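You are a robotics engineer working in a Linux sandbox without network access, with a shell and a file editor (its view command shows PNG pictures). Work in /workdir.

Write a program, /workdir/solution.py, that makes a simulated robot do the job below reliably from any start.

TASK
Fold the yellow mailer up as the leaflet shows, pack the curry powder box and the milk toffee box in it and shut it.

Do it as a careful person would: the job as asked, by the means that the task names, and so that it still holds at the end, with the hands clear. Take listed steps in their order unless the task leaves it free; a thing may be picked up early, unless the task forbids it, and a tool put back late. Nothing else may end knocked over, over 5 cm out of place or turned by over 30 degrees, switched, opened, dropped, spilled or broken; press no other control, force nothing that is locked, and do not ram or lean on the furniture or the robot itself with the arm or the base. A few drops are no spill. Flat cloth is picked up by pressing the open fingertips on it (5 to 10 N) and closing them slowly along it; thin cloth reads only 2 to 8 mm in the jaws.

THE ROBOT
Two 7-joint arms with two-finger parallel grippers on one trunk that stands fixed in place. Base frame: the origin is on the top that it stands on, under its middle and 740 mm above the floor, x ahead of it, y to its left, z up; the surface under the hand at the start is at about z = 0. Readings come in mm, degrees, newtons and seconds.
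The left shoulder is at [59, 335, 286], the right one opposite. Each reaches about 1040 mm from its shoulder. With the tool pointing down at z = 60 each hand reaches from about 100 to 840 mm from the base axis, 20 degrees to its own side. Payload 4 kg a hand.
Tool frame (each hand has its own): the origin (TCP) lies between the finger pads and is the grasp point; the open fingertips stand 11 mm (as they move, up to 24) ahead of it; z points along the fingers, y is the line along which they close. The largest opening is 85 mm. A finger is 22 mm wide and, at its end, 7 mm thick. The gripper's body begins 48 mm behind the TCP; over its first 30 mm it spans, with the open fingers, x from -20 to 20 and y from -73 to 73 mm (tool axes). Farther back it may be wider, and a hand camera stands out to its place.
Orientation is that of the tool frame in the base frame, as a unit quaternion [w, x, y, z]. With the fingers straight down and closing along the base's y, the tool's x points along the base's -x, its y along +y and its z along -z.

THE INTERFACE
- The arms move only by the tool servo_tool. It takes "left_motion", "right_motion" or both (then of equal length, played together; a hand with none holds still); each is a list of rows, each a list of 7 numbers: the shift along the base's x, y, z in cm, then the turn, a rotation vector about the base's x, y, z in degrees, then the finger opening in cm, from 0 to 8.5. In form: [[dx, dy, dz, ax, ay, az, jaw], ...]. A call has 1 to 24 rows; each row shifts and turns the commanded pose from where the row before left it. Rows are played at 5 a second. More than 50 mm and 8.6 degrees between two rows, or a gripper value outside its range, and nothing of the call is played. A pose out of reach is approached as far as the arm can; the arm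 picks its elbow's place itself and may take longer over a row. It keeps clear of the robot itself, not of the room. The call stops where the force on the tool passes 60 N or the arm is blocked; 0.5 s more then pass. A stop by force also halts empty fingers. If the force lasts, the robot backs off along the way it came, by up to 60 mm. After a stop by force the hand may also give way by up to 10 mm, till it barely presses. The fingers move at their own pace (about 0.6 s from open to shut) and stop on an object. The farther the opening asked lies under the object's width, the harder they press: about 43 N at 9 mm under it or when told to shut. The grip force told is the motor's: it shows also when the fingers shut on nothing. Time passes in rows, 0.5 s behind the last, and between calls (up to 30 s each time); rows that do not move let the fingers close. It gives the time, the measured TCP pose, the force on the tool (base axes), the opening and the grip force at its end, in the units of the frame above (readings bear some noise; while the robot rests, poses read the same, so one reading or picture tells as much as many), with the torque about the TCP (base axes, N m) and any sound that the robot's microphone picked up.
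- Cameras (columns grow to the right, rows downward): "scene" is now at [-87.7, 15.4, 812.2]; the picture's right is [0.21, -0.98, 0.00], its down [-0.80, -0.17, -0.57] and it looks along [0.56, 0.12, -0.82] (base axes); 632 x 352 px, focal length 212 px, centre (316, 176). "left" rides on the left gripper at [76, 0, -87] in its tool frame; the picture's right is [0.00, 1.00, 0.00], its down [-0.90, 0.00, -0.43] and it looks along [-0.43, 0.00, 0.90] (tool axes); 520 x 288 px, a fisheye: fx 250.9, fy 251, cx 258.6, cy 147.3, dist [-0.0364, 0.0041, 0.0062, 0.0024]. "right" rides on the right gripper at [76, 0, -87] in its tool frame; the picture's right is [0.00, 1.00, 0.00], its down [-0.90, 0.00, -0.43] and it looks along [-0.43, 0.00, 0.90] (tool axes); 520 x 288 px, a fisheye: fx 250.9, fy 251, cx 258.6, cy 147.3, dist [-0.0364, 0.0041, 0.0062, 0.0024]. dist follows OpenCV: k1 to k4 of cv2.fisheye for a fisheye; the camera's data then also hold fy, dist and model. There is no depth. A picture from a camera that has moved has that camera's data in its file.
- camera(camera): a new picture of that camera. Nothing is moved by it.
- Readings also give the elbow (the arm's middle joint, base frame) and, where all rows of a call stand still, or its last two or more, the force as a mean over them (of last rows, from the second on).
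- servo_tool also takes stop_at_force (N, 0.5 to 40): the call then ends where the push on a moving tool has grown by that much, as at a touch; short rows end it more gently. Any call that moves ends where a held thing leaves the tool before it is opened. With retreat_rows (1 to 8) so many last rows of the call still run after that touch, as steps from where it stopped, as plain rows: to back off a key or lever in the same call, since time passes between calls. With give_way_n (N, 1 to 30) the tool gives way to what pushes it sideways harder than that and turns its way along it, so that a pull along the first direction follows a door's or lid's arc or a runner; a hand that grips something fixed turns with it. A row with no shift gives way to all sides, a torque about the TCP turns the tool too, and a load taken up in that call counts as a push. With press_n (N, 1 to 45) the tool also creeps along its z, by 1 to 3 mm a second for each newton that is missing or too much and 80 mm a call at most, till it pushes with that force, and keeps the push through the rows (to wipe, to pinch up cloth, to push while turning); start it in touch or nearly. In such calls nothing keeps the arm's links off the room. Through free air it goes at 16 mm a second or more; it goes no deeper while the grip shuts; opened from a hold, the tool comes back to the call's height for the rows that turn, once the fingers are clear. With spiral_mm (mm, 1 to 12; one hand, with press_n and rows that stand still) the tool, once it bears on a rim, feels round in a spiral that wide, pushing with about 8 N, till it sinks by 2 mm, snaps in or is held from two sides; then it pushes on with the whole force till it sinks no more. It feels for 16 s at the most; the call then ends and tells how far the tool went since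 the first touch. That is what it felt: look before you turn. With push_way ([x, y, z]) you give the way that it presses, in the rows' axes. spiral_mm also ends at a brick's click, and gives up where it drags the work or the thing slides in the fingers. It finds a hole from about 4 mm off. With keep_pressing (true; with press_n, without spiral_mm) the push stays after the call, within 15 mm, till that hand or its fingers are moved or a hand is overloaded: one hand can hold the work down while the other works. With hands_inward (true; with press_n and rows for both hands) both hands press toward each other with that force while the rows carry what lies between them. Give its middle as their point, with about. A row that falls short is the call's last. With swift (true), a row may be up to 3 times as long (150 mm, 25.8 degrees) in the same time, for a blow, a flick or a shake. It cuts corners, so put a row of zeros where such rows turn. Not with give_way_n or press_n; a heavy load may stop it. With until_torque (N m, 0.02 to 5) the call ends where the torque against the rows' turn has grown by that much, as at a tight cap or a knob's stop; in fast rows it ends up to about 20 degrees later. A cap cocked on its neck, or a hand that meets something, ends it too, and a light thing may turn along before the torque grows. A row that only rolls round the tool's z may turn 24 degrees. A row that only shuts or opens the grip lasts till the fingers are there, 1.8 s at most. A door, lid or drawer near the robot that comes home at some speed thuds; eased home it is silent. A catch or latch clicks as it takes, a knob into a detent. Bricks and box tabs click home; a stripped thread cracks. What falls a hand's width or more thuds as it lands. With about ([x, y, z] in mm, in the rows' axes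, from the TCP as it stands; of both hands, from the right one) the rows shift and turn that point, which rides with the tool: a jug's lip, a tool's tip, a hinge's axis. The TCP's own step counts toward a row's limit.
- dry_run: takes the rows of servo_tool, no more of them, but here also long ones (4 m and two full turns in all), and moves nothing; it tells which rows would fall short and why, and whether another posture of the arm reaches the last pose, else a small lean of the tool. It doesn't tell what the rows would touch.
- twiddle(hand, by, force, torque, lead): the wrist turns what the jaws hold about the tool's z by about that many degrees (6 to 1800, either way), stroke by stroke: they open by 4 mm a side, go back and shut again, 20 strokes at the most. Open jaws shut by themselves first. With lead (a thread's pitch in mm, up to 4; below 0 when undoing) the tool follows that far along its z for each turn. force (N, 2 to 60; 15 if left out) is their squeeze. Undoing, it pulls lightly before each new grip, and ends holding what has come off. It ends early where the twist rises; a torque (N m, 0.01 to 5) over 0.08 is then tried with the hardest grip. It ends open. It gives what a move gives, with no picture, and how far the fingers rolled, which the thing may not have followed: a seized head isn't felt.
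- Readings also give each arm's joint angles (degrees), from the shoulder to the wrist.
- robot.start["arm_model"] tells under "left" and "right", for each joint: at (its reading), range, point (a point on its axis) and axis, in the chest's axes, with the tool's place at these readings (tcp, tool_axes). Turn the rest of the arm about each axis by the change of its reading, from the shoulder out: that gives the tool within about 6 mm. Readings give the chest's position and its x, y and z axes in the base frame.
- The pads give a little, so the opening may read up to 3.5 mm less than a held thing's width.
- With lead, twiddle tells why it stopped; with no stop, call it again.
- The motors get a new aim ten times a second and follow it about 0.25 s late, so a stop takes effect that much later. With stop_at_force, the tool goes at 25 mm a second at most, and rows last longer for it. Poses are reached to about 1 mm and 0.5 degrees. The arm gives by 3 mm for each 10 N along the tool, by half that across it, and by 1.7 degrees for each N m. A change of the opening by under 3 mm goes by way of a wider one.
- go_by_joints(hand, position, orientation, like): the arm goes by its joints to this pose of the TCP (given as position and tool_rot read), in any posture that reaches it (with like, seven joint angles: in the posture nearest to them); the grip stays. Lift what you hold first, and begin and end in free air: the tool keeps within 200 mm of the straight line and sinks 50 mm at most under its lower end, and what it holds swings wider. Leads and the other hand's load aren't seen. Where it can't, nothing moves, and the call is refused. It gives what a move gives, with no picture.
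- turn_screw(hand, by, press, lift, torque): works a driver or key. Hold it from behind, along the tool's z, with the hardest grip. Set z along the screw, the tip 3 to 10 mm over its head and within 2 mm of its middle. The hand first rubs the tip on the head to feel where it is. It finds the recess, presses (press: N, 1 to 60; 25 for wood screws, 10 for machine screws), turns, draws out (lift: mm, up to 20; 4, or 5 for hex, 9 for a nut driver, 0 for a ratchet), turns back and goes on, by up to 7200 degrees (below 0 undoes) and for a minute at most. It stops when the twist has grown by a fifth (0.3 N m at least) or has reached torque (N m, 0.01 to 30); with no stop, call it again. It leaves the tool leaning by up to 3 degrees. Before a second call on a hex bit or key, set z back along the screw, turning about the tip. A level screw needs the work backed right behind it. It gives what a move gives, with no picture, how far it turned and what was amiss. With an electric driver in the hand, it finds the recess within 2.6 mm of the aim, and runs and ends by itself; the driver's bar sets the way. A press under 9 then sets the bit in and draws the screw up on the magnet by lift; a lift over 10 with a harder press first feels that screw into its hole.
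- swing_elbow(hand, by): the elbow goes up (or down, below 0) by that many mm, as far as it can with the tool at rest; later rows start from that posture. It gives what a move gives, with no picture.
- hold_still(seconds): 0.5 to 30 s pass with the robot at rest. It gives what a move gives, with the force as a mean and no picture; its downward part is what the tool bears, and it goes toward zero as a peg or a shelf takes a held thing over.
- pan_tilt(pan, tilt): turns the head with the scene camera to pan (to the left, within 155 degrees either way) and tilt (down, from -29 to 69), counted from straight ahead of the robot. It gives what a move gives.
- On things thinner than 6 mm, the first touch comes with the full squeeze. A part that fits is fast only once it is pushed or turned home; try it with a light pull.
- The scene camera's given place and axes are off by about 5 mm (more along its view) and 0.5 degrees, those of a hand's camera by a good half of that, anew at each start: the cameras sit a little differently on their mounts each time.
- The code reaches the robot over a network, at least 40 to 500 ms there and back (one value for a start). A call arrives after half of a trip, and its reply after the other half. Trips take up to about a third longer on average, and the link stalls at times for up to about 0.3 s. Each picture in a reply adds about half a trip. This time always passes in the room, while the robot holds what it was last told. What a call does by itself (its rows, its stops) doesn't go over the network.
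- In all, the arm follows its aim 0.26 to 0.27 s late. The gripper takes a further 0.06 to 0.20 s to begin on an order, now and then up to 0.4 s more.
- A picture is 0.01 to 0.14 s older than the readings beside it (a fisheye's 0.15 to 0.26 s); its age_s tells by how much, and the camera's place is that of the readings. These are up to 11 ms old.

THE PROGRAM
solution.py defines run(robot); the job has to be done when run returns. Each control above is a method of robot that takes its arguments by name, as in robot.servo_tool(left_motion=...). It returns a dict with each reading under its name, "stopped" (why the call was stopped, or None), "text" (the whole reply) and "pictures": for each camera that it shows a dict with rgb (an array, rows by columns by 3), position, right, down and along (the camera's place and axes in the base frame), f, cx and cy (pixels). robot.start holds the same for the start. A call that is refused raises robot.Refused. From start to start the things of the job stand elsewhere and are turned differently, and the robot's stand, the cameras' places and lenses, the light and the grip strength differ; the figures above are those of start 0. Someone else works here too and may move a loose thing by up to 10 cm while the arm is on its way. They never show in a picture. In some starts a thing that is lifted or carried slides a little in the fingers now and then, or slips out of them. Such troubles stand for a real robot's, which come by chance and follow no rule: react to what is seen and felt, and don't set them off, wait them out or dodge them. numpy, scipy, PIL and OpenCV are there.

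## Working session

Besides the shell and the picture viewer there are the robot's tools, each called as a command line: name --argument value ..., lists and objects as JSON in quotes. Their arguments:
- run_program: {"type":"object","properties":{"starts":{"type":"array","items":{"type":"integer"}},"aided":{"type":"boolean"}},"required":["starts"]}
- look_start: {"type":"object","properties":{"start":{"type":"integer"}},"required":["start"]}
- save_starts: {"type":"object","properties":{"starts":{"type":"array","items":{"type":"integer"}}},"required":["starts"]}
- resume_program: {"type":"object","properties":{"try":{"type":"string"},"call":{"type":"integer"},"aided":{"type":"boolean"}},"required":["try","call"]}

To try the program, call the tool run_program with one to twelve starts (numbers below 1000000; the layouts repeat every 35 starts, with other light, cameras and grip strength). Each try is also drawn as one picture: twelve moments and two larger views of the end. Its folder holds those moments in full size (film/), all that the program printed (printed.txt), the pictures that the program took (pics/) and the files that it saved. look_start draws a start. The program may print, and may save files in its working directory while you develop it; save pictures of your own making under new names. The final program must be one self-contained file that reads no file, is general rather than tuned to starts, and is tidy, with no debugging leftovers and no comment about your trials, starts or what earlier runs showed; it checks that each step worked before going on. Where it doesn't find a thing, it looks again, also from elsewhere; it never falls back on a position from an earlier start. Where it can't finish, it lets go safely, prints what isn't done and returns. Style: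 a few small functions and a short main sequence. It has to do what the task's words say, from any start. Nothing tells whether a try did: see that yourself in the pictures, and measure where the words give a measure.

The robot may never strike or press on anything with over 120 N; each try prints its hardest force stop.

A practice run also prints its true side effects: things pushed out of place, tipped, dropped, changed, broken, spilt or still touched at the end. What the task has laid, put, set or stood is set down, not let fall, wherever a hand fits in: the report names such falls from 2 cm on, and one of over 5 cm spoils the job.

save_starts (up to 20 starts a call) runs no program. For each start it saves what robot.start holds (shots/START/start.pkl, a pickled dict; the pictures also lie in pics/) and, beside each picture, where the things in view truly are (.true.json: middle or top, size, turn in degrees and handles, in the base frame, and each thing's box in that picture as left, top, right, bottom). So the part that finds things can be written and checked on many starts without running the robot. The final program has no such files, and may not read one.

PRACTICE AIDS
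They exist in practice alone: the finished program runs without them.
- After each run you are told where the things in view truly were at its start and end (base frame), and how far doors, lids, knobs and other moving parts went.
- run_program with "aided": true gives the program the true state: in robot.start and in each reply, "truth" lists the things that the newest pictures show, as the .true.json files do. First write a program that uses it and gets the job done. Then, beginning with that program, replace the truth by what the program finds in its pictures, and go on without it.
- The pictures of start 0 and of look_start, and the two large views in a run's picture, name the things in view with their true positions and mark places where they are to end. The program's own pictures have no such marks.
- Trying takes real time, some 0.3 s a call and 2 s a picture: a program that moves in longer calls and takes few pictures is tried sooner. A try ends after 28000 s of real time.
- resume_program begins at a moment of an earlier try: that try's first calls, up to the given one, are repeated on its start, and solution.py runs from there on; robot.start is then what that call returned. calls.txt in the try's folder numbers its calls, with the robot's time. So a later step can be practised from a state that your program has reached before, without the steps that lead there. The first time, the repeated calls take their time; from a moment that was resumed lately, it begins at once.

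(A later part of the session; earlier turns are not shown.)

View /workdir/runs/089_start44/film.png

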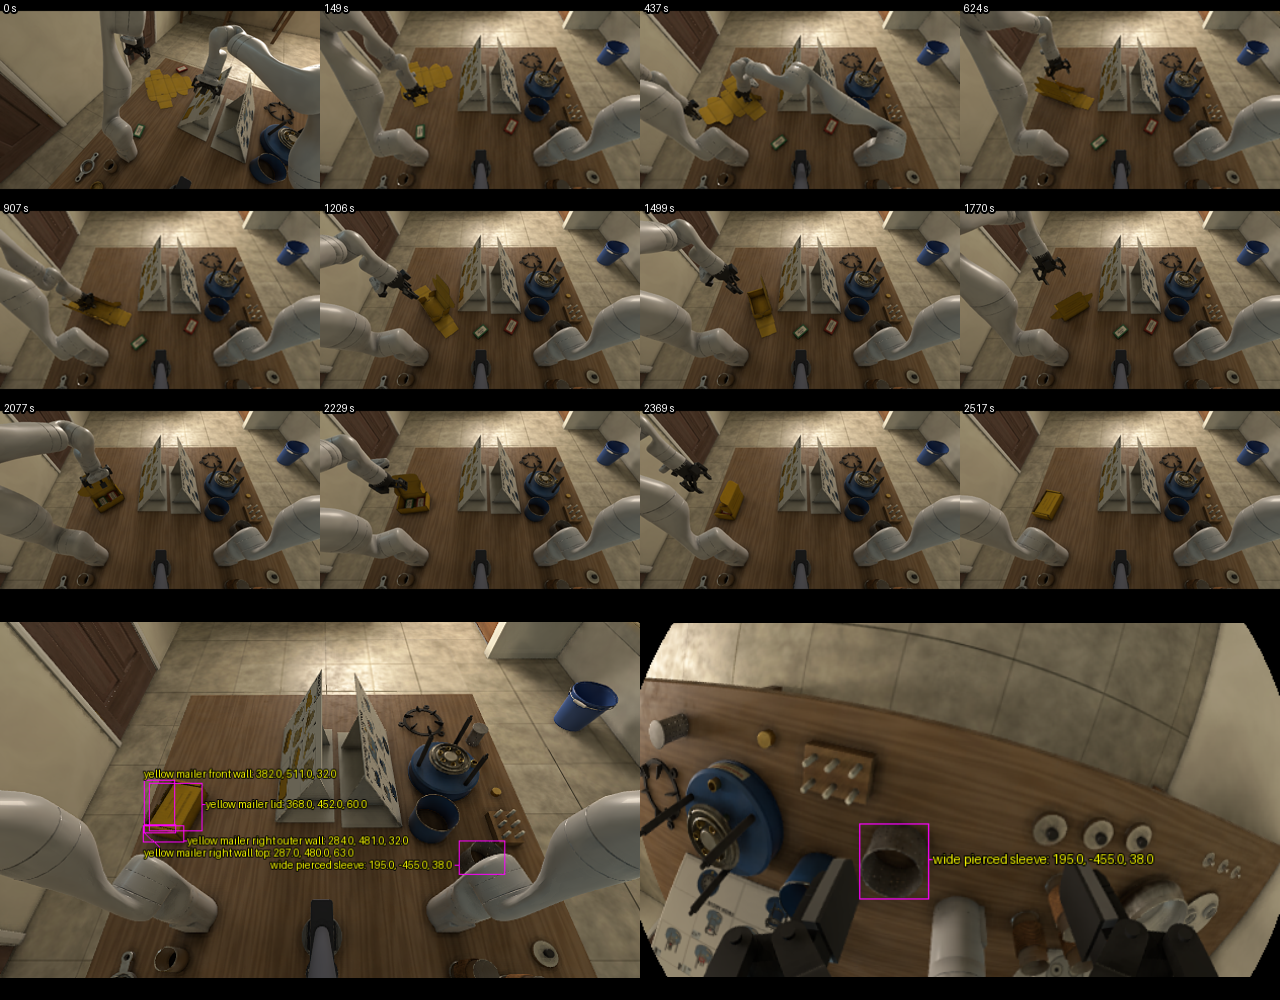

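```bash
cd /workdir; ls; wc -l src/*.py; cat src/p1_model.py
```

```text
b.sh
drag.py
extra_keep.py
geo.py
last.sh
lg.sh
lib0.py
lib1.py
lib2.py
mk.sh
mont.py
off.py
ov.sh
pics
run.txt
run2.txt
runs
shots
shots.sh
sm.sh
solution.py
src
src_074
src_079
src_081
src_082
src_083
src_086
src_089
start0
steps.py
v
vis.py
    99 src/dev.py
    11 src/extra.py
   293 src/p1_model.py
   107 src/p2_room.py
   315 src/p3_see.py
   283 src/p4_hand.py
   195 src/p5_plan.py
   441 src/p6_steps.py
   402 src/p7_job.py
    14 src/p8_main.py
    22 src/survey.py
  2182 total
"""Fold a flat mailer blank into a box, pack two goods in it and shut it.

Lengths are in mm, angles in degrees, forces in N. A place is (x, y, yaw) on the table. A hand pose is
(x, y, z of the fingertips, lean of the wrist toward x and y, bearing of the hand's camera, opening).
Work on the mailer is laid out in its own frame: origin under the middle of its base, y toward the lid,
x toward side +1.
"""
import contextlib
import itertools
import re
from collections import namedtuple

import cv2
import numpy as np
from scipy import ndimage
from scipy.spatial import cKDTree
from scipy.spatial.transform import Rotation

X, Y, Z = np.eye(3)
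HANDS = ('left', 'right')
OTHER = {'left': 'right', 'right': 'left'}
SIDES = (1, -1)
ORIGIN = np.zeros(3)
DOWN = [0.0, 0.0, -1.0]
UP = np.eye(7)[2]
ANY_WAY = range(0, 360, 45)
FLAT_SLIP = 0.6  # how far fingers slip on the flat blank for each mm that they drag it

# tint: the redness at which a good's colour begins and is full. side: the half of the box that it goes in.
Good = namedtuple('Good', 'name length width height tint side')
GOODS = (Good('curry powder box', 92, 54, 18, (0.14, 0.36), 1),
         Good('milk toffee box', 84, 48, 17, (0.03, -0.15), -1))


class Trouble(Exception):
    """A step did not work."""


# ---------------------------------------------------------------- geometry

def vec(*values):
    return np.array(values, float)


def norm(v):
    return np.linalg.norm(v, axis=-1)


def unit(v):
    return v / (norm(v)[..., None] + 1e-9)


def dot(a, b):
    return (a * b).sum(-1)


def wrap(angle):
    return (angle + 180) % 360 - 180


def bearing(v):
    return np.degrees(np.arctan2(v[..., 1], v[..., 0]))


def heading(angle):
    return np.stack([np.cos(np.radians(angle)), np.sin(np.radians(angle))], -1)


def turn(rotation_vector):
    return cv2.Rodrigues(np.radians(rotation_vector))[0]


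def spun(v, angle):
    """The plane vectors v turned by angle."""
    c, s = np.moveaxis(heading(angle), -1, 0)
    return np.stack([c * v[..., 0] - s * v[..., 1], s * v[..., 0] + c * v[..., 1]], -1)


def placed(place, points):
    """Points or hand poses, given in the frame of place, in the base frame."""
    place, points = np.asarray(place, float), np.asarray(points, float)
    out = points + 0 * place[..., :1]
    out[..., :2] = place[..., :2] + spun(points, place[..., 2])
    if out.shape[-1] == 7:
        out[..., 3:5] = spun(points[..., 3:5], place[..., 2])
        out[..., 5] += place[..., 2]
    return out


def inverse(place):
    return np.r_[-spun(place, -place[2]), -place[2]]


def between(points, step):
    """The line through points, cut into pieces no longer than step."""
    points = np.asarray(points, float)
    return np.concatenate([np.linspace(a, b, int(norm(b - a) / step) + 2)[1:] for a, b in zip(points, points[1:])])


def gap(centres, radii, balls):
    """Least clearance between the balls (..., n, 3) of these radii and the balls (..., m, 4)."""
    a, b = centres.astype(np.float32), balls.astype(np.float32)
    square = dot(a, a)[..., None] + dot(b[..., :3], b[..., :3])[..., None, :] - 2 * a @ np.swapaxes(b[..., :3], -1, -2)
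    return ((np.sqrt(np.abs(square)) - b[..., None, :, 3]).min(-1) - radii).min(-1)


# ---------------------------------------------------------------- the mailer

HALF = 1.5  # half the card's thickness


def both_ways(half):
    return half + [(-x, y) for x, y in half[::-1]]


def blank():
    """Each panel of the flat blank: its parent, a point of its crease, the way out from it, its outline."""
    panels = {
        'base': (None, None, None, both_ways([(88.3, -51.5), (88.3, 51.5)])),
        'front': ('base', (0, -51.5), -Y, both_ways([(85, -51.5), (85, -113), (10, -113), (7, -105), (1, -102)])),
        'back': ('base', (0, 51.5), Y, both_ways([(85, 51.5), (85, 112.5)])),
        'lid': ('back', (0, 112.5), Y, both_ways([(77, 112.5), (77, 212)])),
        'tuck': ('lid', (0, 212), Y, both_ways([(72.5, 212), (72.5, 246), (69.5, 255), (63, 262), (53, 266.7)])),
    }
    ear = [(85, 55.6), (132.5, 55.6), (132.5, 94.5), (107.5, 109.2), (85, 110.8)]
    wing = [(77, 115.5), (87, 117.2), (96, 121), (105, 127.7), (118.5, 142), (129, 157), (129, 187), (77, 206)]
    for s in SIDES:
        for name, parent, crease, outline in (
                ('front ear', 'front', 85, [(x, -y) for x, y in ear]),
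                ('back ear', 'back', 85, ear),
                ('wing', 'lid', 77, wing),
                ('outer', 'base', 88.3, [(88.3, -53), (149.4, -53), (149.4, 53), (88.3, 53)]),
                ('top', ('outer', s), 149.4, [(149.4, -48.6), (156, -48.6), (156, 48.6), (149.4, 48.6)]),
                ('inner', ('top', s), 156, [(156, -48.6), (215.3, -46), (215.3, 46), (156, 48.6)])):
            panels[name, s] = (parent, (s * crease, 0), s * X, [(s * x, y) for x, y in outline])
    return panels


def rim_of(outline, step=6):
    """Points along an outline, and the outward normals there."""
    outline = np.array(outline, float)
    points = between(np.r_[outline, outline[:1]], step)
    along = points - np.roll(points, 1, 0)
    normals = spun(unit(along), -90) * np.sign(cv2.contourArea(outline.astype(np.float32), True))
    return np.c_[points, 0 * points[:, 0]], np.c_[normals, 0 * points[:, 0]], np.c_[along, 0 * points[:, 0]]


def area_of(outline, step=16):
    """Points spread over a panel, up to its rim."""
    outline = np.array(outline, np.float32)
    low, high = outline.min(0), outline.max(0)
    grid = itertools.product(*[np.linspace(a, b, int((b - a) / step) + 2) for a, b in zip(low, high)])
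    return np.array([(x, y, 0) for x, y in grid if cv2.pointPolygonTest(outline, (float(x), float(y)), True) > -4])


PANELS = blank()
CREASES = list(PANELS)[1:]
LID = ['lid', 'tuck', ('wing', 1), ('wing', -1)]
RIMS = {name: rim_of(panel[3]) for name, panel in PANELS.items()}
AREAS = {name: area_of(panel[3]) for name, panel in PANELS.items()}


def panel_frames(folds, place=(0, 0, 0)):
    """For each panel the turn and shift that take it from the flat blank to where these folds put it."""
    frames = {'base': (turn(place[2] * Z), vec(place[0], place[1], HALF))}
    for name in CREASES:
        parent, (x, y), out, _ = PANELS[name]
        R, shift = frames[parent]
        own = R @ turn(vec(out[1], -out[0], 0) * folds[name])
        frames[name] = (own, shift + (R - own) @ vec(x, y, 0))
    return frames


def card_points(folds, panels=PANELS):
    frames = panel_frames(folds)
    return np.concatenate([AREAS[name] @ frames[name][0].T + frames[name][1] for name in panels])


def card_balls(folds, panels=PANELS):
    """The parts of the card that stand up, as small balls; high ones are larger, being less sure."""
    points = card_points(folds, panels)
    points = np.r_[points[points[:, 2] > 12], [(0, 0, -99)]]
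    return np.c_[points, 3 + 0.06 * np.maximum(0, points[:, 2] - 62)]


def card_rim(folds):
    """A few points round each panel."""
    return np.concatenate([RIMS[name][0][::6] @ R.T + shift for name, (R, shift) in panel_frames(folds).items()])


# ---------------------------------------------------------------- the arms

SHOULDER = {'left': vec(60, 330, 286), 'right': vec(60, -330, 286)}
UPPER_ARM, FOREARM, WRIST_TO_TCP = 421, 314, 310
# Balls round a hand: x, y, z from the TCP, radius, and what y gains per mm of opening. Fingertips come first.
HAND_BALLS = np.array(
    [(0, s * 3, 8, 12, s / 2) for s in SIDES]
    + [(x, s * y, z, r, s * k) for s in SIDES
       for x, y, z, r, k in ((0, 7, -28, 17, 0.5), (0, 28, -46, 17, 0.25), (0, 45, -66, 18, 0.1), (58, 22, -178, 28, 0))]
    + [(0, 0, -68, 22, 0), (0, 0, -100, 40, 0), (74, 0, -88, 28, 0), (0, 0, -150, 40, 0), (0, 0, -200, 42, 0),
       (0, 0, -255, 45, 0), (0, 0, -310, 52, 0)])
ON_HAND = len(HAND_BALLS)
RADII = np.r_[HAND_BALLS[:, 3], 48, 48, 52, 58, 54, 50, 50]
SNUG_RADII = np.where(RADII < 20, RADII - 8, RADII)[2:ON_HAND]  # of the hand behind its fingertips, with nothing to spare
ELBOW_DRIFT = np.r_[np.zeros(ON_HAND), 12, 25, 38, 50, 38, 25, 0]  # how far the arm's balls may stray during a stroke
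JOINT_RANGE = vec((-170, -120, -170, 15, -170, -113, -172), (170, 120, 170, 142, 170, 113, 172))


def at(x, y, z, lean_x=0, lean_y=0, camera=0, jaw=0):
    return vec(x, y, z, lean_x, lean_y, camera, jaw)


def home(hand, jaw=85):
    s = np.sign(SHOULDER[hand][1])
    return at(150, s * 680, 335, camera=s * 75, jaw=jaw)


def tip_ahead(opening):
    return np.interp(opening, [20, 40, 55, 70, 85], [23.9, 22.5, 19.9, 16.2, 10.8])


def tool_axes(poses):
    """The tool's x, y and z axes in these poses."""
    lean = np.radians(norm(poses[..., 3:5]))[..., None]
    toward, camera = unit(poses[..., 3:5]), heading(poses[..., 5])
    part = dot(camera, toward)[..., None]
    x = np.concatenate([camera + (np.cos(lean) - 1) * part * toward, -np.sin(lean) * part], -1)
    z = -np.concatenate([np.sin(lean) * toward, np.cos(lean)], -1)
    return x, np.cross(z, x), z


def tcp_of(pose):
    x, y, z = tool_axes(pose)
    return pose[:3] - tip_ahead(pose[6]) * z, np.stack([x, y, z], -1)


def pose_of(tcp, R, opening):
    lean = -unit(R[:2, 2]) * np.degrees(np.arccos(np.clip(-R[2, 2], -1, 1)))
    camera = bearing(turn(vec(lean[1], -lean[0], 0)) @ R[:, 0])
    return np.r_[tcp + tip_ahead(opening) * R[:, 2], lean, camera, opening]


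def balls_on(hand, elbow, wrist, axes, jaw):
    """Centres of the balls round a hand and its arm."""
    local = HAND_BALLS[:, :3] + (jaw * HAND_BALLS[:, 4])[..., None] * Y + WRIST_TO_TCP * Z
    links = [wrist + t * (elbow - wrist) for t in (0.25, 0.5, 0.75, 1)]
    links += [elbow + t * (SHOULDER[hand] - elbow) for t in (0.22, 0.45, 0.7)]
    return np.concatenate([wrist[..., None, :] + local @ axes, np.stack(links, -2)], -2)


def arm_balls(hand, poses):
    """The balls' centres with the elbow up, how far the joints are from their ends, and the twist of the wrist."""
    x, y, z = tool_axes(poses)
    wrist = poses[..., :3] - (WRIST_TO_TCP + tip_ahead(poses[..., 6:])) * z
    out = wrist - SHOULDER[hand]
    reach, out = norm(out), unit(out)
    span = np.clip(reach, 200, 733)[..., None]
    along = (UPPER_ARM ** 2 - FOREARM ** 2 + span ** 2) / (2 * span)
    elbow = SHOULDER[hand] + out * along + unit(Z - out * out[..., 2:]) * np.sqrt(UPPER_ARM ** 2 - along ** 2)
    forearm, across = unit(wrist - elbow), unit(np.cross(Z, out))
    bend = np.degrees(np.arccos(np.clip(dot(forearm, z), -1, 1)))
    aside, inward = dot(z, across), dot(z, np.cross(across, forearm))
    level = across - (aside / (1 + dot(forearm, z)))[..., None] * (forearm + z)
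    roll = np.degrees(np.arctan2(aside, inward))
    twist = wrap(np.degrees(np.arctan2(dot(level, x), -dot(level, y))) + roll)
    slack = np.minimum.reduce([reach - 252, 722 - reach, 2 * (113 - bend), 170 - np.abs(twist), 130 - np.abs(roll),
                               165 - np.abs(bearing(out))])
    return balls_on(hand, elbow, wrist, np.stack([x, y, z], -2), poses[..., 6:]), slack, twist


def joint_signs(hand):
    return np.where(np.arange(7) % 2, 1, -np.sign(SHOULDER[hand][1]))


def posture(hand, poses):
    """The joint angles that give these poses with the elbow up."""
    centres = arm_balls(hand, poses)[0] - SHOULDER[hand]
    wrist, elbow = centres[:, ON_HAND - 1], centres[:, ON_HAND + 3]
    swing = bearing(wrist)
    upper, fore = (np.degrees(np.arctan2(dot(v[:, :2], heading(swing)), v[:, 2])) for v in (elbow, wrist - elbow))
    tool = Rotation.from_matrix(np.stack(tool_axes(poses), -1) * (-1, -1, 1))
    last = (Rotation.from_euler('ZY', np.c_[swing, fore], degrees=True).inv() * tool).as_euler('ZYZ', degrees=True)
    return np.c_[swing, upper, 0 * swing, (fore - upper) % 360, last * (-1, 1, -1)] * joint_signs(hand)


def limbs(hand, joints):
    """The elbow, the wrist and the tool's axes at these joint angles."""
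    angles = joints.reshape(-1, 7) * joint_signs(hand) * (1, 1, -1, 1, -1, 1, -1)
    upper, fore, last = (Rotation.from_euler('ZYZ'[:b - a], angles[:, a:b], degrees=True).as_matrix()
                         for a, b in ((0, 2), (2, 4), (4, 7)))
    elbow = SHOULDER[hand] + UPPER_ARM * upper[..., 2]
    parts = elbow, elbow + FOREARM * (upper @ fore)[..., 2], np.swapaxes(upper @ fore @ last * (-1, -1, 1), 1, 2)
    return [part.reshape(joints.shape[:-1] + part.shape[1:]) for part in parts]
```

```bash
cd /workdir; cat src/p4_hand.py src/p5_plan.py
```

```text
# ---------------------------------------------------------------- moving a hand

# The margin wanted, the height to carry a good under, and the room to leave to the posts, which the robot also checks.
ROUTE_TRIES = ((20, 150, 10), (25, 330, 10), (35, 330, 10), (22, None, 10), (50, None, 10), (24, 330, -15), (65, None, -15))
LONGEST_SWING = vec(70, 30, 70, 50, 70, 70, 400)  # of each joint in one call
NEAR_POST = 35


def room_slack(room, centres, berth, from_posts=4):
    """The room that an arm's balls have left to the things about and to the table."""
    free = np.minimum(lookup(room.from_things, centres) - berth, lookup(room.from_posts, centres) - from_posts) - RADII
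    return np.minimum(free[..., :-1].min(-1), (centres[..., 2:, 2] - RADII[2:]).min(-1) + 5)


def clearance(room, hand, poses):
    """The balls of an arm in these base frame poses, the room left to its joints and to things, and its twist."""
    centres, slack, twist = arm_balls(hand, poses)
    for wrist in room.unreached[hand]:
        slack = np.minimum(slack, norm(centres[..., ON_HAND - 1, :] - wrist) - 30)
    return centres, np.minimum(slack, room_slack(room, centres, 4 + ELBOW_DRIFT)), twist


def find_route(hand, joints, ends, slacks, margin):
    """Four postures that lead from joints, at the first of two poses, to the other, and by how much that is too tight."""
    goal = posture(hand, ends[1:])[0]
    steps = np.sin(np.linspace(0, np.pi / 2, 16))[:, None] ** 2
    jaws = np.repeat(ends[[0, 1, 1], 6], len(steps))[:, None]

    def judge(vias):
        knots = np.insert(vias, (0, 2), (joints, goal), axis=1)
        legs = np.diff(knots, axis=1)
        way = (knots[:, :3, None] + legs[:, :, None] * steps).reshape(len(vias), -1, 7)
        centres = balls_on(hand, *limbs(hand, way), jaws)
        tips, slack = centres[..., :2, :].mean(-2), slacks(centres)
        wanted = np.minimum(*[slack[:, :1, i, None] + norm(tips - tips[0, i]) / 4 for i in (0, -1)]).clip(max=margin)
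        length = 6 * np.abs(legs).max(-1).sum(-1) + norm(np.diff(tips, axis=1)).sum(-1) / 2
        return knots, (np.maximum(0, wanted - slack) ** 2).sum((0, 2)), length, (wanted.clip(max=0) - slack).max((0, 2))

    lifted = np.repeat(ends[None], 7, 0)
    lifted[..., 2] = np.maximum(lifted[..., 2], vec(0, 45, 110, 170, 240, 310, 380)[:, None])
    lifted = posture(hand, lifted.reshape(-1, 7)).reshape(-1, 2, 7)
    lifted = (joints, goal) + wrap(lifted - (joints, goal))
    vias = np.concatenate([lifted + t * (lifted[:, ::-1] - lifted) for t in (0, 0.15, 0.33)])
    random = np.random.default_rng(margin)
    for spread in (1, 1, 0.7, 0.5, 0.3, 1, 0.6, 0.3, 0.2, 0):
        knots, tight, length, shortfall = judge(vias.clip(*JOINT_RANGE))
        order = np.argsort(tight + length)[:6]
        if tight[order[0]] < 60:
            break
        noise = random.normal(size=(90, 2, 7)) * vec(14, 12, 0, 16, 10, 10, 25) * spread
        noise[..., 5] -= noise[..., 1] + noise[..., 3]
        vias = np.r_[knots[order, 1:3], np.tile(knots[order, 1:3], (15, 1, 1)) + noise]
    return knots[order[0]], shortfall[order[0]]


def rows_through(path, step):
    """Poses along the path no farther apart than step, each with an opening and the index of the pose that it leads to."""
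    rows = []
    for index, (a, b) in enumerate(zip(path, path[1:])):
        d = b - a
        shift = norm(d[:3]) + abs(tip_ahead(b[6]) - tip_ahead(a[6]))
        count = int(max(shift / step, (norm(d[3:5]) + abs(d[5])) / min(8, step))) + 1
        rows += [(a + d * i / count, b[6], index) for i in range(1, count + 1)]
    return rows


class Hand:
    """One arm. Poses and forces go in and out in the mailer's frame."""

    def __init__(self, job, name):
        self.job, self.name = job, name
        self.jaw = min(85, self.read('opening'))
        self.aim = self.measured()
        self.busy = False  # it holds the mailer
        self.pin_force = 0  # and presses it down so hard
        self.loaded = False  # it carries a good

    @property
    def other(self):
        return self.job.hands[OTHER[self.name]]

    def read(self, what):
        return np.array(self.job.reading[f'{self.name}_{what}'], float)

    def measured(self):
        w, *axis = self.read('tool_rot')
        return pose_of(self.read('position'), Rotation.from_quat([*axis, w]).as_matrix(), self.jaw)

    def pose(self):
        return placed(inverse(self.job.place), self.measured())

    def force(self):
        return placed((0, 0, -self.job.place[2]), self.read('ft_force'))

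    def balls(self):
        tcp, R = tcp_of(self.measured())
        wrist = tcp - WRIST_TO_TCP * R[:, 2]
        return np.c_[balls_on(self.name, self.read('elbow'), wrist, R.T, self.read('opening')), RADII]

    def target(self):
        """The pose that the hand was last told; a free hand is simply taken to be there."""
        if norm(self.force()) < 2.5:
            self.aim = self.measured()
        return placed(inverse(self.job.place), self.aim)

    def move(self, *poses, step=40, **options):
        """Go through the poses in rows of at most step. Tells whether a touch that was asked for ended the move."""
        path = placed(self.job.place, np.array([self.target(), *poses]))
        path[1:, 5] += 360 * np.round((path[0, 5] - path[1, 5]) / 360)
        rows, overloads, shortfalls = rows_through(path, step), 0, 0
        while rows:
            self.job.reading = reading = self.job.robot.servo_tool(**self.motion(rows[:24]), **options)
            stopped = reading['stopped'] or ''
            short = re.search(r'row (\d+): ([^;]*); short by ([\d.]+) mm and ([\d.]+)', reading['text'])
            last = short or re.search(r'row (\d+)', stopped)
            done = int(last[1]) if last else min(24, len(rows))
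            reached, self.jaw, _ = rows[done - 1]
            self.aim = self.measured() if stopped or short or options else reached
            shortfalls += bool(short)
            if short and (shortfalls > 6 or max(float(short[3]), float(short[4])) > 5):
                raise self.give_up(reached, short[2])
            if overloads < 2 and self.other.pin_again(stopped):
                done, overloads = max(0, done - 2), overloads + 1
            elif stopped and 'left the tool' not in stopped:
                if 'stop_at_force' in options:
                    return True
                raise Trouble(f'the {self.name} arm was {stopped}')
            rows = rows[done:]
            if rows and (stopped or short or options):
                rest = path[rows[0][2] + 1:]
                rest[:, 5] += 360 * np.round((self.aim[5] - rows[0][0][5]) / 360)
                path = np.r_[[self.aim], rest]
                rows = rows_through(path, step)
        return False

    def push(self, poses, force, what, step=10):
        """Go on from the first of the poses through the others; if that takes more than force, come back the same way."""
        if self.move(*poses[1:], step=step, stop_at_force=force):
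            nearest = norm(poses[:, :3] - self.pose()[:3]).argmin()
            self.move(*poses[max(0, nearest - 1)::-1], step=step)
            raise Trouble(f'{what} jammed')

    def give_up(self, pose, why):
        """Note a base frame pose that the arm can't get to, so that later plans avoid it."""
        self.job.room.unreached[self.name].append(arm_balls(self.name, pose)[0][ON_HAND - 1])
        return Trouble(f'the {self.name} hand fell short: {why}')

    def motion(self, rows):
        frames = [tcp_of(pose) for pose in (self.aim, *(row[0] for row in rows))]
        return {f'{self.name}_motion': [
            np.r_[(q - p) / 10, Rotation.from_matrix(S @ R.T).as_rotvec(degrees=True), row[1] / 10].tolist()
            for (p, R), (q, S), row in zip(frames, frames[1:], rows)]}

    def shift(self, by, **options):
        return self.move(self.target() + np.r_[by, 0, 0, 0, 0], **options)

    def grip(self, jaw, rows=3, **options):
        """Change the opening with the hand standing still."""
        tcp, R = tcp_of(self.target())
        self.move(*[pose_of(tcp, R, jaw)] * rows, **options)

    def check_grip(self, what):
        if self.read('opening') < 2:
            raise Trouble(f'the fingers missed {what}')

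    def touch(self, depth, force=3):
        return self.shift(-depth * Z, step=5, stop_at_force=force)

    def press(self, force, jaw=None, rows=5, **options):
        self.grip(self.jaw if jaw is None else jaw, rows, press_n=force, push_way=DOWN, **options)

    def pin(self, force):
        """Press down and stay so while the other hand works."""
        self.press(force, keep_pressing=True)
        self.busy, self.pin_force = True, force

    def pin_again(self, stopped):
        """Take up the pressing anew if it is this hand's overload that has stopped a move."""
        if self.pin_force and f'({self.name} hand)' in stopped:
            self.pin(self.pin_force)
            return True
        return False

    def travel(self, goal):
        if not self.other.busy:
            self.other.park()
        self.go(placed(self.job.place, goal))

    def go(self, goal):
        if not self.try_to_go(goal):
            raise self.give_up(goal, 'there is no free way')

    def try_to_go(self, goal):
        """Go to a base frame pose through free air, round the card, the other arm and the things in the room."""
        for margin, ceiling, from_posts in ROUTE_TRIES:
            postures, shortfall = find_route(self.name, self.read('joint angles'), np.array([self.measured(), goal]),
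                                             self.route_slacks(ceiling, from_posts), margin)
            try:
                if shortfall < 8:
                    self.follow(postures, goal[6])
                    return True
            except self.job.robot.Refused:
                continue
        return False

    def route_slacks(self, ceiling, from_posts):
        """What tells the room left on a route. With a ceiling, a good is carried under it and over bare table."""
        room, folds, other = self.job.room, self.job.folds, self.other.balls()
        swayed = [card_balls({**folds, 'back': folds['back'] + sway}, LID) for sway in (-7, 7) if folds['back'] > 20]
        card = cKDTree(placed(self.job.place, np.concatenate([card_balls(folds), *swayed])[:, :3]))
        radii = np.r_[RADII[:2] + (35 if self.loaded else 6), RADII[2:]]

        def slacks(centres):
            tips = centres[..., :2, :].mean(-2)
            from_card = card.query(centres[..., :ON_HAND, :], distance_upper_bound=130)[0] - radii[:ON_HAND]
            kinds = [room_slack(room, centres, 25, from_posts), tips[..., 2] - 35, from_card.min(-1).clip(max=99),
                     gap(centres[..., :-1, :], radii[:-1], other) - ARM_MARGIN]
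            if self.loaded:
                kinds += [lookup(field, tips) - 55 for field in (room.from_things, room.from_posts)]
            if self.loaded and ceiling:
                kinds += [lookup(room.inside, tips) - 40, lookup(room.from_footprints, tips) - 30, ceiling - tips[..., 2]]
            return np.array(kinds)
        return slacks

    def follow(self, postures, jaw):
        """Go through the postures in short swings. The fingers open or shut after the first leg."""
        for leg, (start, end) in enumerate(zip(postures, postures[1:])):
            if leg == 1 and abs(jaw - self.jaw) > 1:
                self.grip(jaw, 1)
            count = int(np.ceil((np.abs(end - start) / LONGEST_SWING).max() - 0.03))
            knots = np.linspace(start, end, max(count, leg == 2) + 1)
            for a, b in zip(knots, knots[1:]):
                self.swing(np.linspace(a, b, 10))

    def swing(self, postures):
        """Go straight through the postures. Near a post the robot might pick a way round of its own, so rows are used."""
        elbows, wrists, axes = limbs(self.name, postures)
        poses = np.array([pose_of(wrist + WRIST_TO_TCP * R[2], R.T, self.jaw) for wrist, R in zip(wrists, axes)])
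        centres = balls_on(self.name, elbows, wrists, axes, poses[:, 6:])
        if (lookup(self.job.room.from_posts, centres) - RADII)[:, :ON_HAND].min() > NEAR_POST:
            self.by_joints(poses[-1], postures[-1])
            return
        poses[:, 5] = np.unwrap(poses[:, 5], period=360)
        self.move(*placed(inverse(self.job.place), poses[1:]))
        if np.abs(self.read('joint angles') - postures[-1]).max() > 8:  # the elbow has strayed
            with contextlib.suppress(self.job.robot.Refused):
                self.by_joints(poses[-1], postures[-1])

    def by_joints(self, pose, joints):
        tcp, R = tcp_of(pose)
        for _ in range(3):
            self.job.reading = self.job.robot.go_by_joints(
                hand=self.name, position=tcp.tolist(), orientation=np.roll(Rotation.from_matrix(R).as_quat(), 1).tolist(),
                like=joints.tolist())
            self.aim, stopped = self.measured(), self.job.reading['stopped']
            if not stopped:
                return
            if 'left the tool' not in stopped and not self.other.pin_again(stopped):
                break
        raise Trouble(f'the {self.name} arm was {stopped}')

    def park(self):
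        """Go home; where the other hand is in the way, that goes first."""
        if norm(self.measured()[:3] - home(self.name)[:3]) > 20:
            try:
                self.go(home(self.name))
            except Trouble:
                self.other.go(home(self.other.name))
                self.go(home(self.name))

    def let_go(self):
        """Open the fingers if they hold something, and lift them clear."""
        if self.read('opening') > self.jaw + 1.5 or 2 < self.jaw < 22:
            self.grip(min(85, self.read('opening') + 24))
        if self.busy or self.pose()[2] < 70:
            try:
                self.shift(6 * Z)
                self.shift(max(20, 85 - self.pose()[2]) * Z)
            except Trouble:
                self.by_joints(self.measured() + 60 * UP, self.read('joint angles').clip(*JOINT_RANGE))
        self.busy, self.pin_force, self.loaded = False, 0, False


# ---------------------------------------------------------------- where to work

PARKED = {hand: np.c_[arm_balls(hand, home(hand))[0], RADII] for hand in HANDS}
ARM_MARGIN = 22  # the robot keeps its arms this far apart
BASE_CORNERS = vec((80, 45, 0), (-80, 45, 0), (80, -45, 0), (-80, -45, 0))
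GRID_STEP = vec(20, 20, 15)
GRID = vec(-40, -540, 0) + GRID_STEP * np.moveaxis(np.indices((36, 56, 24)), 0, -1)
NEIGHBOURS = [n for n in itertools.product((-1, 0, 1), repeat=3) if any(n)]
TOO_TIGHT, MOVE_COST = 3000, 120

Station = namedtuple('Station', 'cost place part worker')
Scene = namedtuple('Scene', 'hold strokes')


def shortage(slack):
    return 2 * np.maximum(0, 15 - slack) ** 2


def mirrored(poses, s):
    """Poses laid out for side +1, for side s."""
    return np.array(poses, float) * (s, 1, 1, s, 1, s, 1) + (0, 0, 0, 0, 0, 90 * (1 - s), 0)


class Stroke:
    """The ways, each a row of poses and with its cost, in which a hand can do the same thing."""

    def __init__(self, ways, cost, avoid=None, presses=False):
        self.ways, self.presses = ways, presses
        self.keys = ways[:, np.unique(np.linspace(0, ways.shape[1] - 1, 6).round().astype(int))]
        self.cost = np.array(cost, float)
        if avoid is not None:
            hand = arm_balls('left', self.keys)[0][..., 2:ON_HAND, :]
            slack = np.array([gap(balls, SNUG_RADII, avoid) for balls in hand]).min(-1)
            self.cost += shortage(slack) / 2 + 20 * np.maximum(0, 5 - slack) ** 2

    def own_cost(self, room, hand, place):
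        centres, slack, twist = clearance(room, hand, placed(place, self.keys))
        twist = np.unwrap(twist, period=360)
        if self.presses:
            slack = np.minimum(slack, lookup(room.inside, centres[..., :2, :]).min(-1) - 20)
        slack = np.minimum(slack, 2 * (165 - np.abs(twist)))
        return self.cost + (shortage(slack) + np.maximum(0, np.abs(twist) - 125) ** 2 / 4).max(-1), centres

    def best(self, room, hand, place, others):
        """The way that keeps clear best: its cost, its cost without the other arm, its poses, the arm's balls."""
        own, centres = self.own_cost(room, hand, place)
        few = np.argsort(own)[:50]
        cost = own[few] + shortage(gap(centres[few], RADII, others) - ARM_MARGIN).max(-1)
        i = few[cost.argmin()]
        return cost.min(), own[i], self.ways[i], np.concatenate([np.c_[c, RADII] for c in centres[i]])

    def reach_cost(self, hand, places):
        """A quick lower bound of the cost at many places."""
        wrists = self.keys[..., :3] - (WRIST_TO_TCP + tip_ahead(self.keys[..., 6:])) * tool_axes(self.keys)[2]
        wrists, few = np.unique(wrists.round(), axis=0, return_index=True)
        shoulder = np.c_[spun(SHOULDER[hand][:2] - places[:, :2], -places[:, 2]), np.full(len(places), 286)]
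        reach = np.sqrt(dot(wrists, wrists)[..., None] + dot(shoulder, shoulder) - 2 * wrists @ shoulder.T)
        return shortage(np.minimum(reach - 252, 722 - reach)).max(1).min(0)


def backed(poses, by):
    """The poses drawn back along the fingers."""
    return poses - by * tool_axes(poses)[2] @ np.eye(3, 7)


def stroke(s, poses, turns=(0,), give=(0, 0), approach=0, **options):
    """A stroke for side s, whose camera may be turned by turns and whose lean may differ by up to give.

    With approach, it begins so far back along the fingers."""
    steps = [np.arange(-g, g + 1, 10 if g > 15 else 5) for g in give]
    changes = np.array([(0, 0, 0, x, y, t, 0) for t in turns for x in steps[0] for y in steps[1]], float)
    size = norm(changes[:, 3:5] / (np.array(give) + 1))
    ways = mirrored(poses + changes[size <= 1, None], s)
    if approach:
        ways = np.concatenate([backed(ways[:, :1], approach), ways], 1)
    return Stroke(ways, 150 * size[size <= 1] ** 2, **options)


def arrange(room, scenes, worker, place, limit=np.inf):
    """The cost of doing these scenes at a place, and the poses chosen for their holds and strokes."""
    total, ways = 0, []
    for hold, strokes in scenes:
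        others = PARKED[OTHER[worker]]
        chosen = [s.best(room, worker, place, others) for s in strokes]
        if hold and total + sum(c[1] for c in chosen) < limit:
            busy = np.concatenate([c[3] for c in chosen]) if chosen else PARKED[worker]
            _, cost, way, others = hold.best(room, OTHER[worker], place, busy)
            total, ways = total + cost, ways + [way]
            if total < limit:
                chosen = [s.best(room, worker, place, others) for s in strokes]
        total, ways = total + sum(c[0] for c in chosen), ways + [c[2] for c in chosen]
        if total >= limit:
            break
    return total, ways


def card_slack(room, places, points):
    """How much room the card has at each of the places. Flat parts pass under the robot's posts."""
    slack = lookup(room.inside, placed(places[:, None], BASE_CORNERS)).min(-1)
    middle, (c, s) = places * (1, 1, 0), heading(places[:, 2]).T
    axes = np.array([np.c_[c, s, 0 * c], np.c_[-s, c, 0 * c], Z + 0 * middle])
    for point in points:
        for field in (room.from_things, room.from_posts) if point[2] > 6 else (room.from_footprints,):
            slack = np.minimum(slack, lookup(field, middle + np.tensordot(point, axes, 1)))
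    return slack


def mover(folds, turning=False):
    """The hold by which the mailer is slid: a pinch of its front wall, or fingertips on the flat blank.

    Pressed on its large base the blank hardly turns; pressed on a small panel it does."""
    if folds['front'] > 50:
        return stroke(1, [at(0, -51.5, 30)], (0, 180), (20, 0))
    holds = [at(0, 10, 3, camera=camera, jaw=70) for camera in ANY_WAY]
    holds += [at(x * s, y, 3, camera=camera, jaw=62) for x, y in ((185, 0), (93, 160)) for s in SIDES for camera in (0, 180)
              if turning]
    return Stroke(np.array(holds)[:, None], [1500 * turning * (hold[0] == 0) for hold in holds], presses=True)


def spread_costs(room, place, folds):
    """A grid of places, and what it costs to slide the mailer from place to each of them."""
    start = np.rint((place - GRID[0, 0, 0]) / GRID_STEP).astype(int) % GRID.shape[:3]
    places = GRID + place - GRID[tuple(start)]
    slack = np.full(GRID.shape[:3], -99.0)
    slack[1:-1, 1:-1] = card_slack(room, places[1:-1, 1:-1].reshape(-1, 3), card_rim(folds)).reshape(34, 54, 24)
    free = slack > min(0, slack[tuple(start)]) - 6
    holds = [mover(folds).ways[:, 0].mean(0) * (1, 1, 1, 0, 0, 0, 1) + at(0, 0, 0, camera=turned) for turned in (0, 180)]
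    hand_slack = [clearance(room, hand, placed(places[free], hold))[1] for hand in HANDS for hold in holds]
    toll = np.full(slack.shape, np.inf)
    toll[free] = 1 + (shortage(slack[free] - 5) + shortage(np.max(hand_slack, 0))) / 100
    cost, old = np.full(slack.shape, np.inf), None
    cost[tuple(start)] = 0
    while not np.array_equal(cost, old):
        old = cost
        for n in NEIGHBOURS:
            cost = np.minimum(cost, np.roll(cost, n, (0, 1, 2)) + toll * norm(n * vec(7, 7, 12)))
    return places, cost


def find_path(room, start, goal, folds):
    """The places through which to slide the mailer."""
    places, cost = spread_costs(room, goal, folds)
    off = norm(places[..., :2] - start[:2]) + 2 * np.abs(wrap(places[..., 2] - start[2]))
    nodes = [np.unravel_index(np.argmin(cost + 50 * off), cost.shape)]
    while cost[nodes[-1]] > 0:
        around = [tuple(np.add(nodes[-1], n) % cost.shape) for n in NEIGHBOURS]
        nodes.append(min(around, key=cost.__getitem__))
    path = np.array([start, *(places[node] for node in nodes[1:]), goal][:max(2, len(nodes))])
    path[:, 2] = np.degrees(np.unwrap(np.radians(path[:, 2])))
    return path


def find_station(room, place, folds, layouts, hands, failed_at):
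    """The cheapest place to slide the mailer to, part to work on and hand to do it."""
    def dislike(places):
        return 200 * sum((norm(places[..., :2] - p[:2]) < 50) & (np.abs(wrap(places[..., 2] - p[2])) < 25) for p in failed_at)

    best = Station(TOO_TIGHT, None, None, None)
    for (part, (scenes, swept)), worker in itertools.product(layouts.items(), hands):
        cost = dislike(place) + shortage(card_slack(room, place[None], swept)[0])
        cost += arrange(room, scenes, worker, place, best.cost)[0]
        if cost < best.cost:
            best = Station(cost, place, part, worker)
    covered = folds['back'] + folds['lid'] > 115  # the lid keeps a hand from taking the front wall
    if best.cost < MOVE_COST + 50 or covered and best.place is not None:
        return best
    if covered:
        raise Trouble('there is no room for the hands')
    places, travel = spread_costs(room, place, folds)
    places, travel = places[travel < np.inf], travel[travel < np.inf]
    travel += MOVE_COST + dislike(places)
    bounds = {}
    for part, (scenes, swept) in layouts.items():
        standing = travel + shortage(card_slack(room, places, swept))
        for worker in hands:
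            jobs = [(s, worker) for scene in scenes for s in scene.strokes]
            jobs += [(scene.hold, OTHER[worker]) for scene in scenes if scene.hold]
            bounds[part, worker] = standing, standing + sum(s.reach_cost(hand, places) for s, hand in jobs)
    off = (places - place) / GRID_STEP
    wanted = (np.rint(off[:, :2]) % 2 == 0).all(-1)
    for _ in range(3):
        queue = [(bound[i], standing[i], i, key) for key, (standing, bound) in bounds.items()
                 for i in np.flatnonzero(wanted & (bound < best.cost))]
        for bound, standing, i, (part, worker) in sorted(queue, key=lambda item: item[0]):
            if bound < best.cost:
                cost = standing + arrange(room, layouts[part][0], worker, places[i], best.cost - standing)[0]
                if cost < best.cost:
                    best = Station(cost, places[i], part, worker)
        if best.place is None:
            raise Trouble('there is no place on the table with room for the hands')
        wanted = (norm(places[:, :2] - best.place[:2]) < 30) & (np.abs(wrap(places[:, 2] - best.place[2])) < 20)
        bounds = {(best.part, best.worker): bounds[best.part, best.worker]}
    return best
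```

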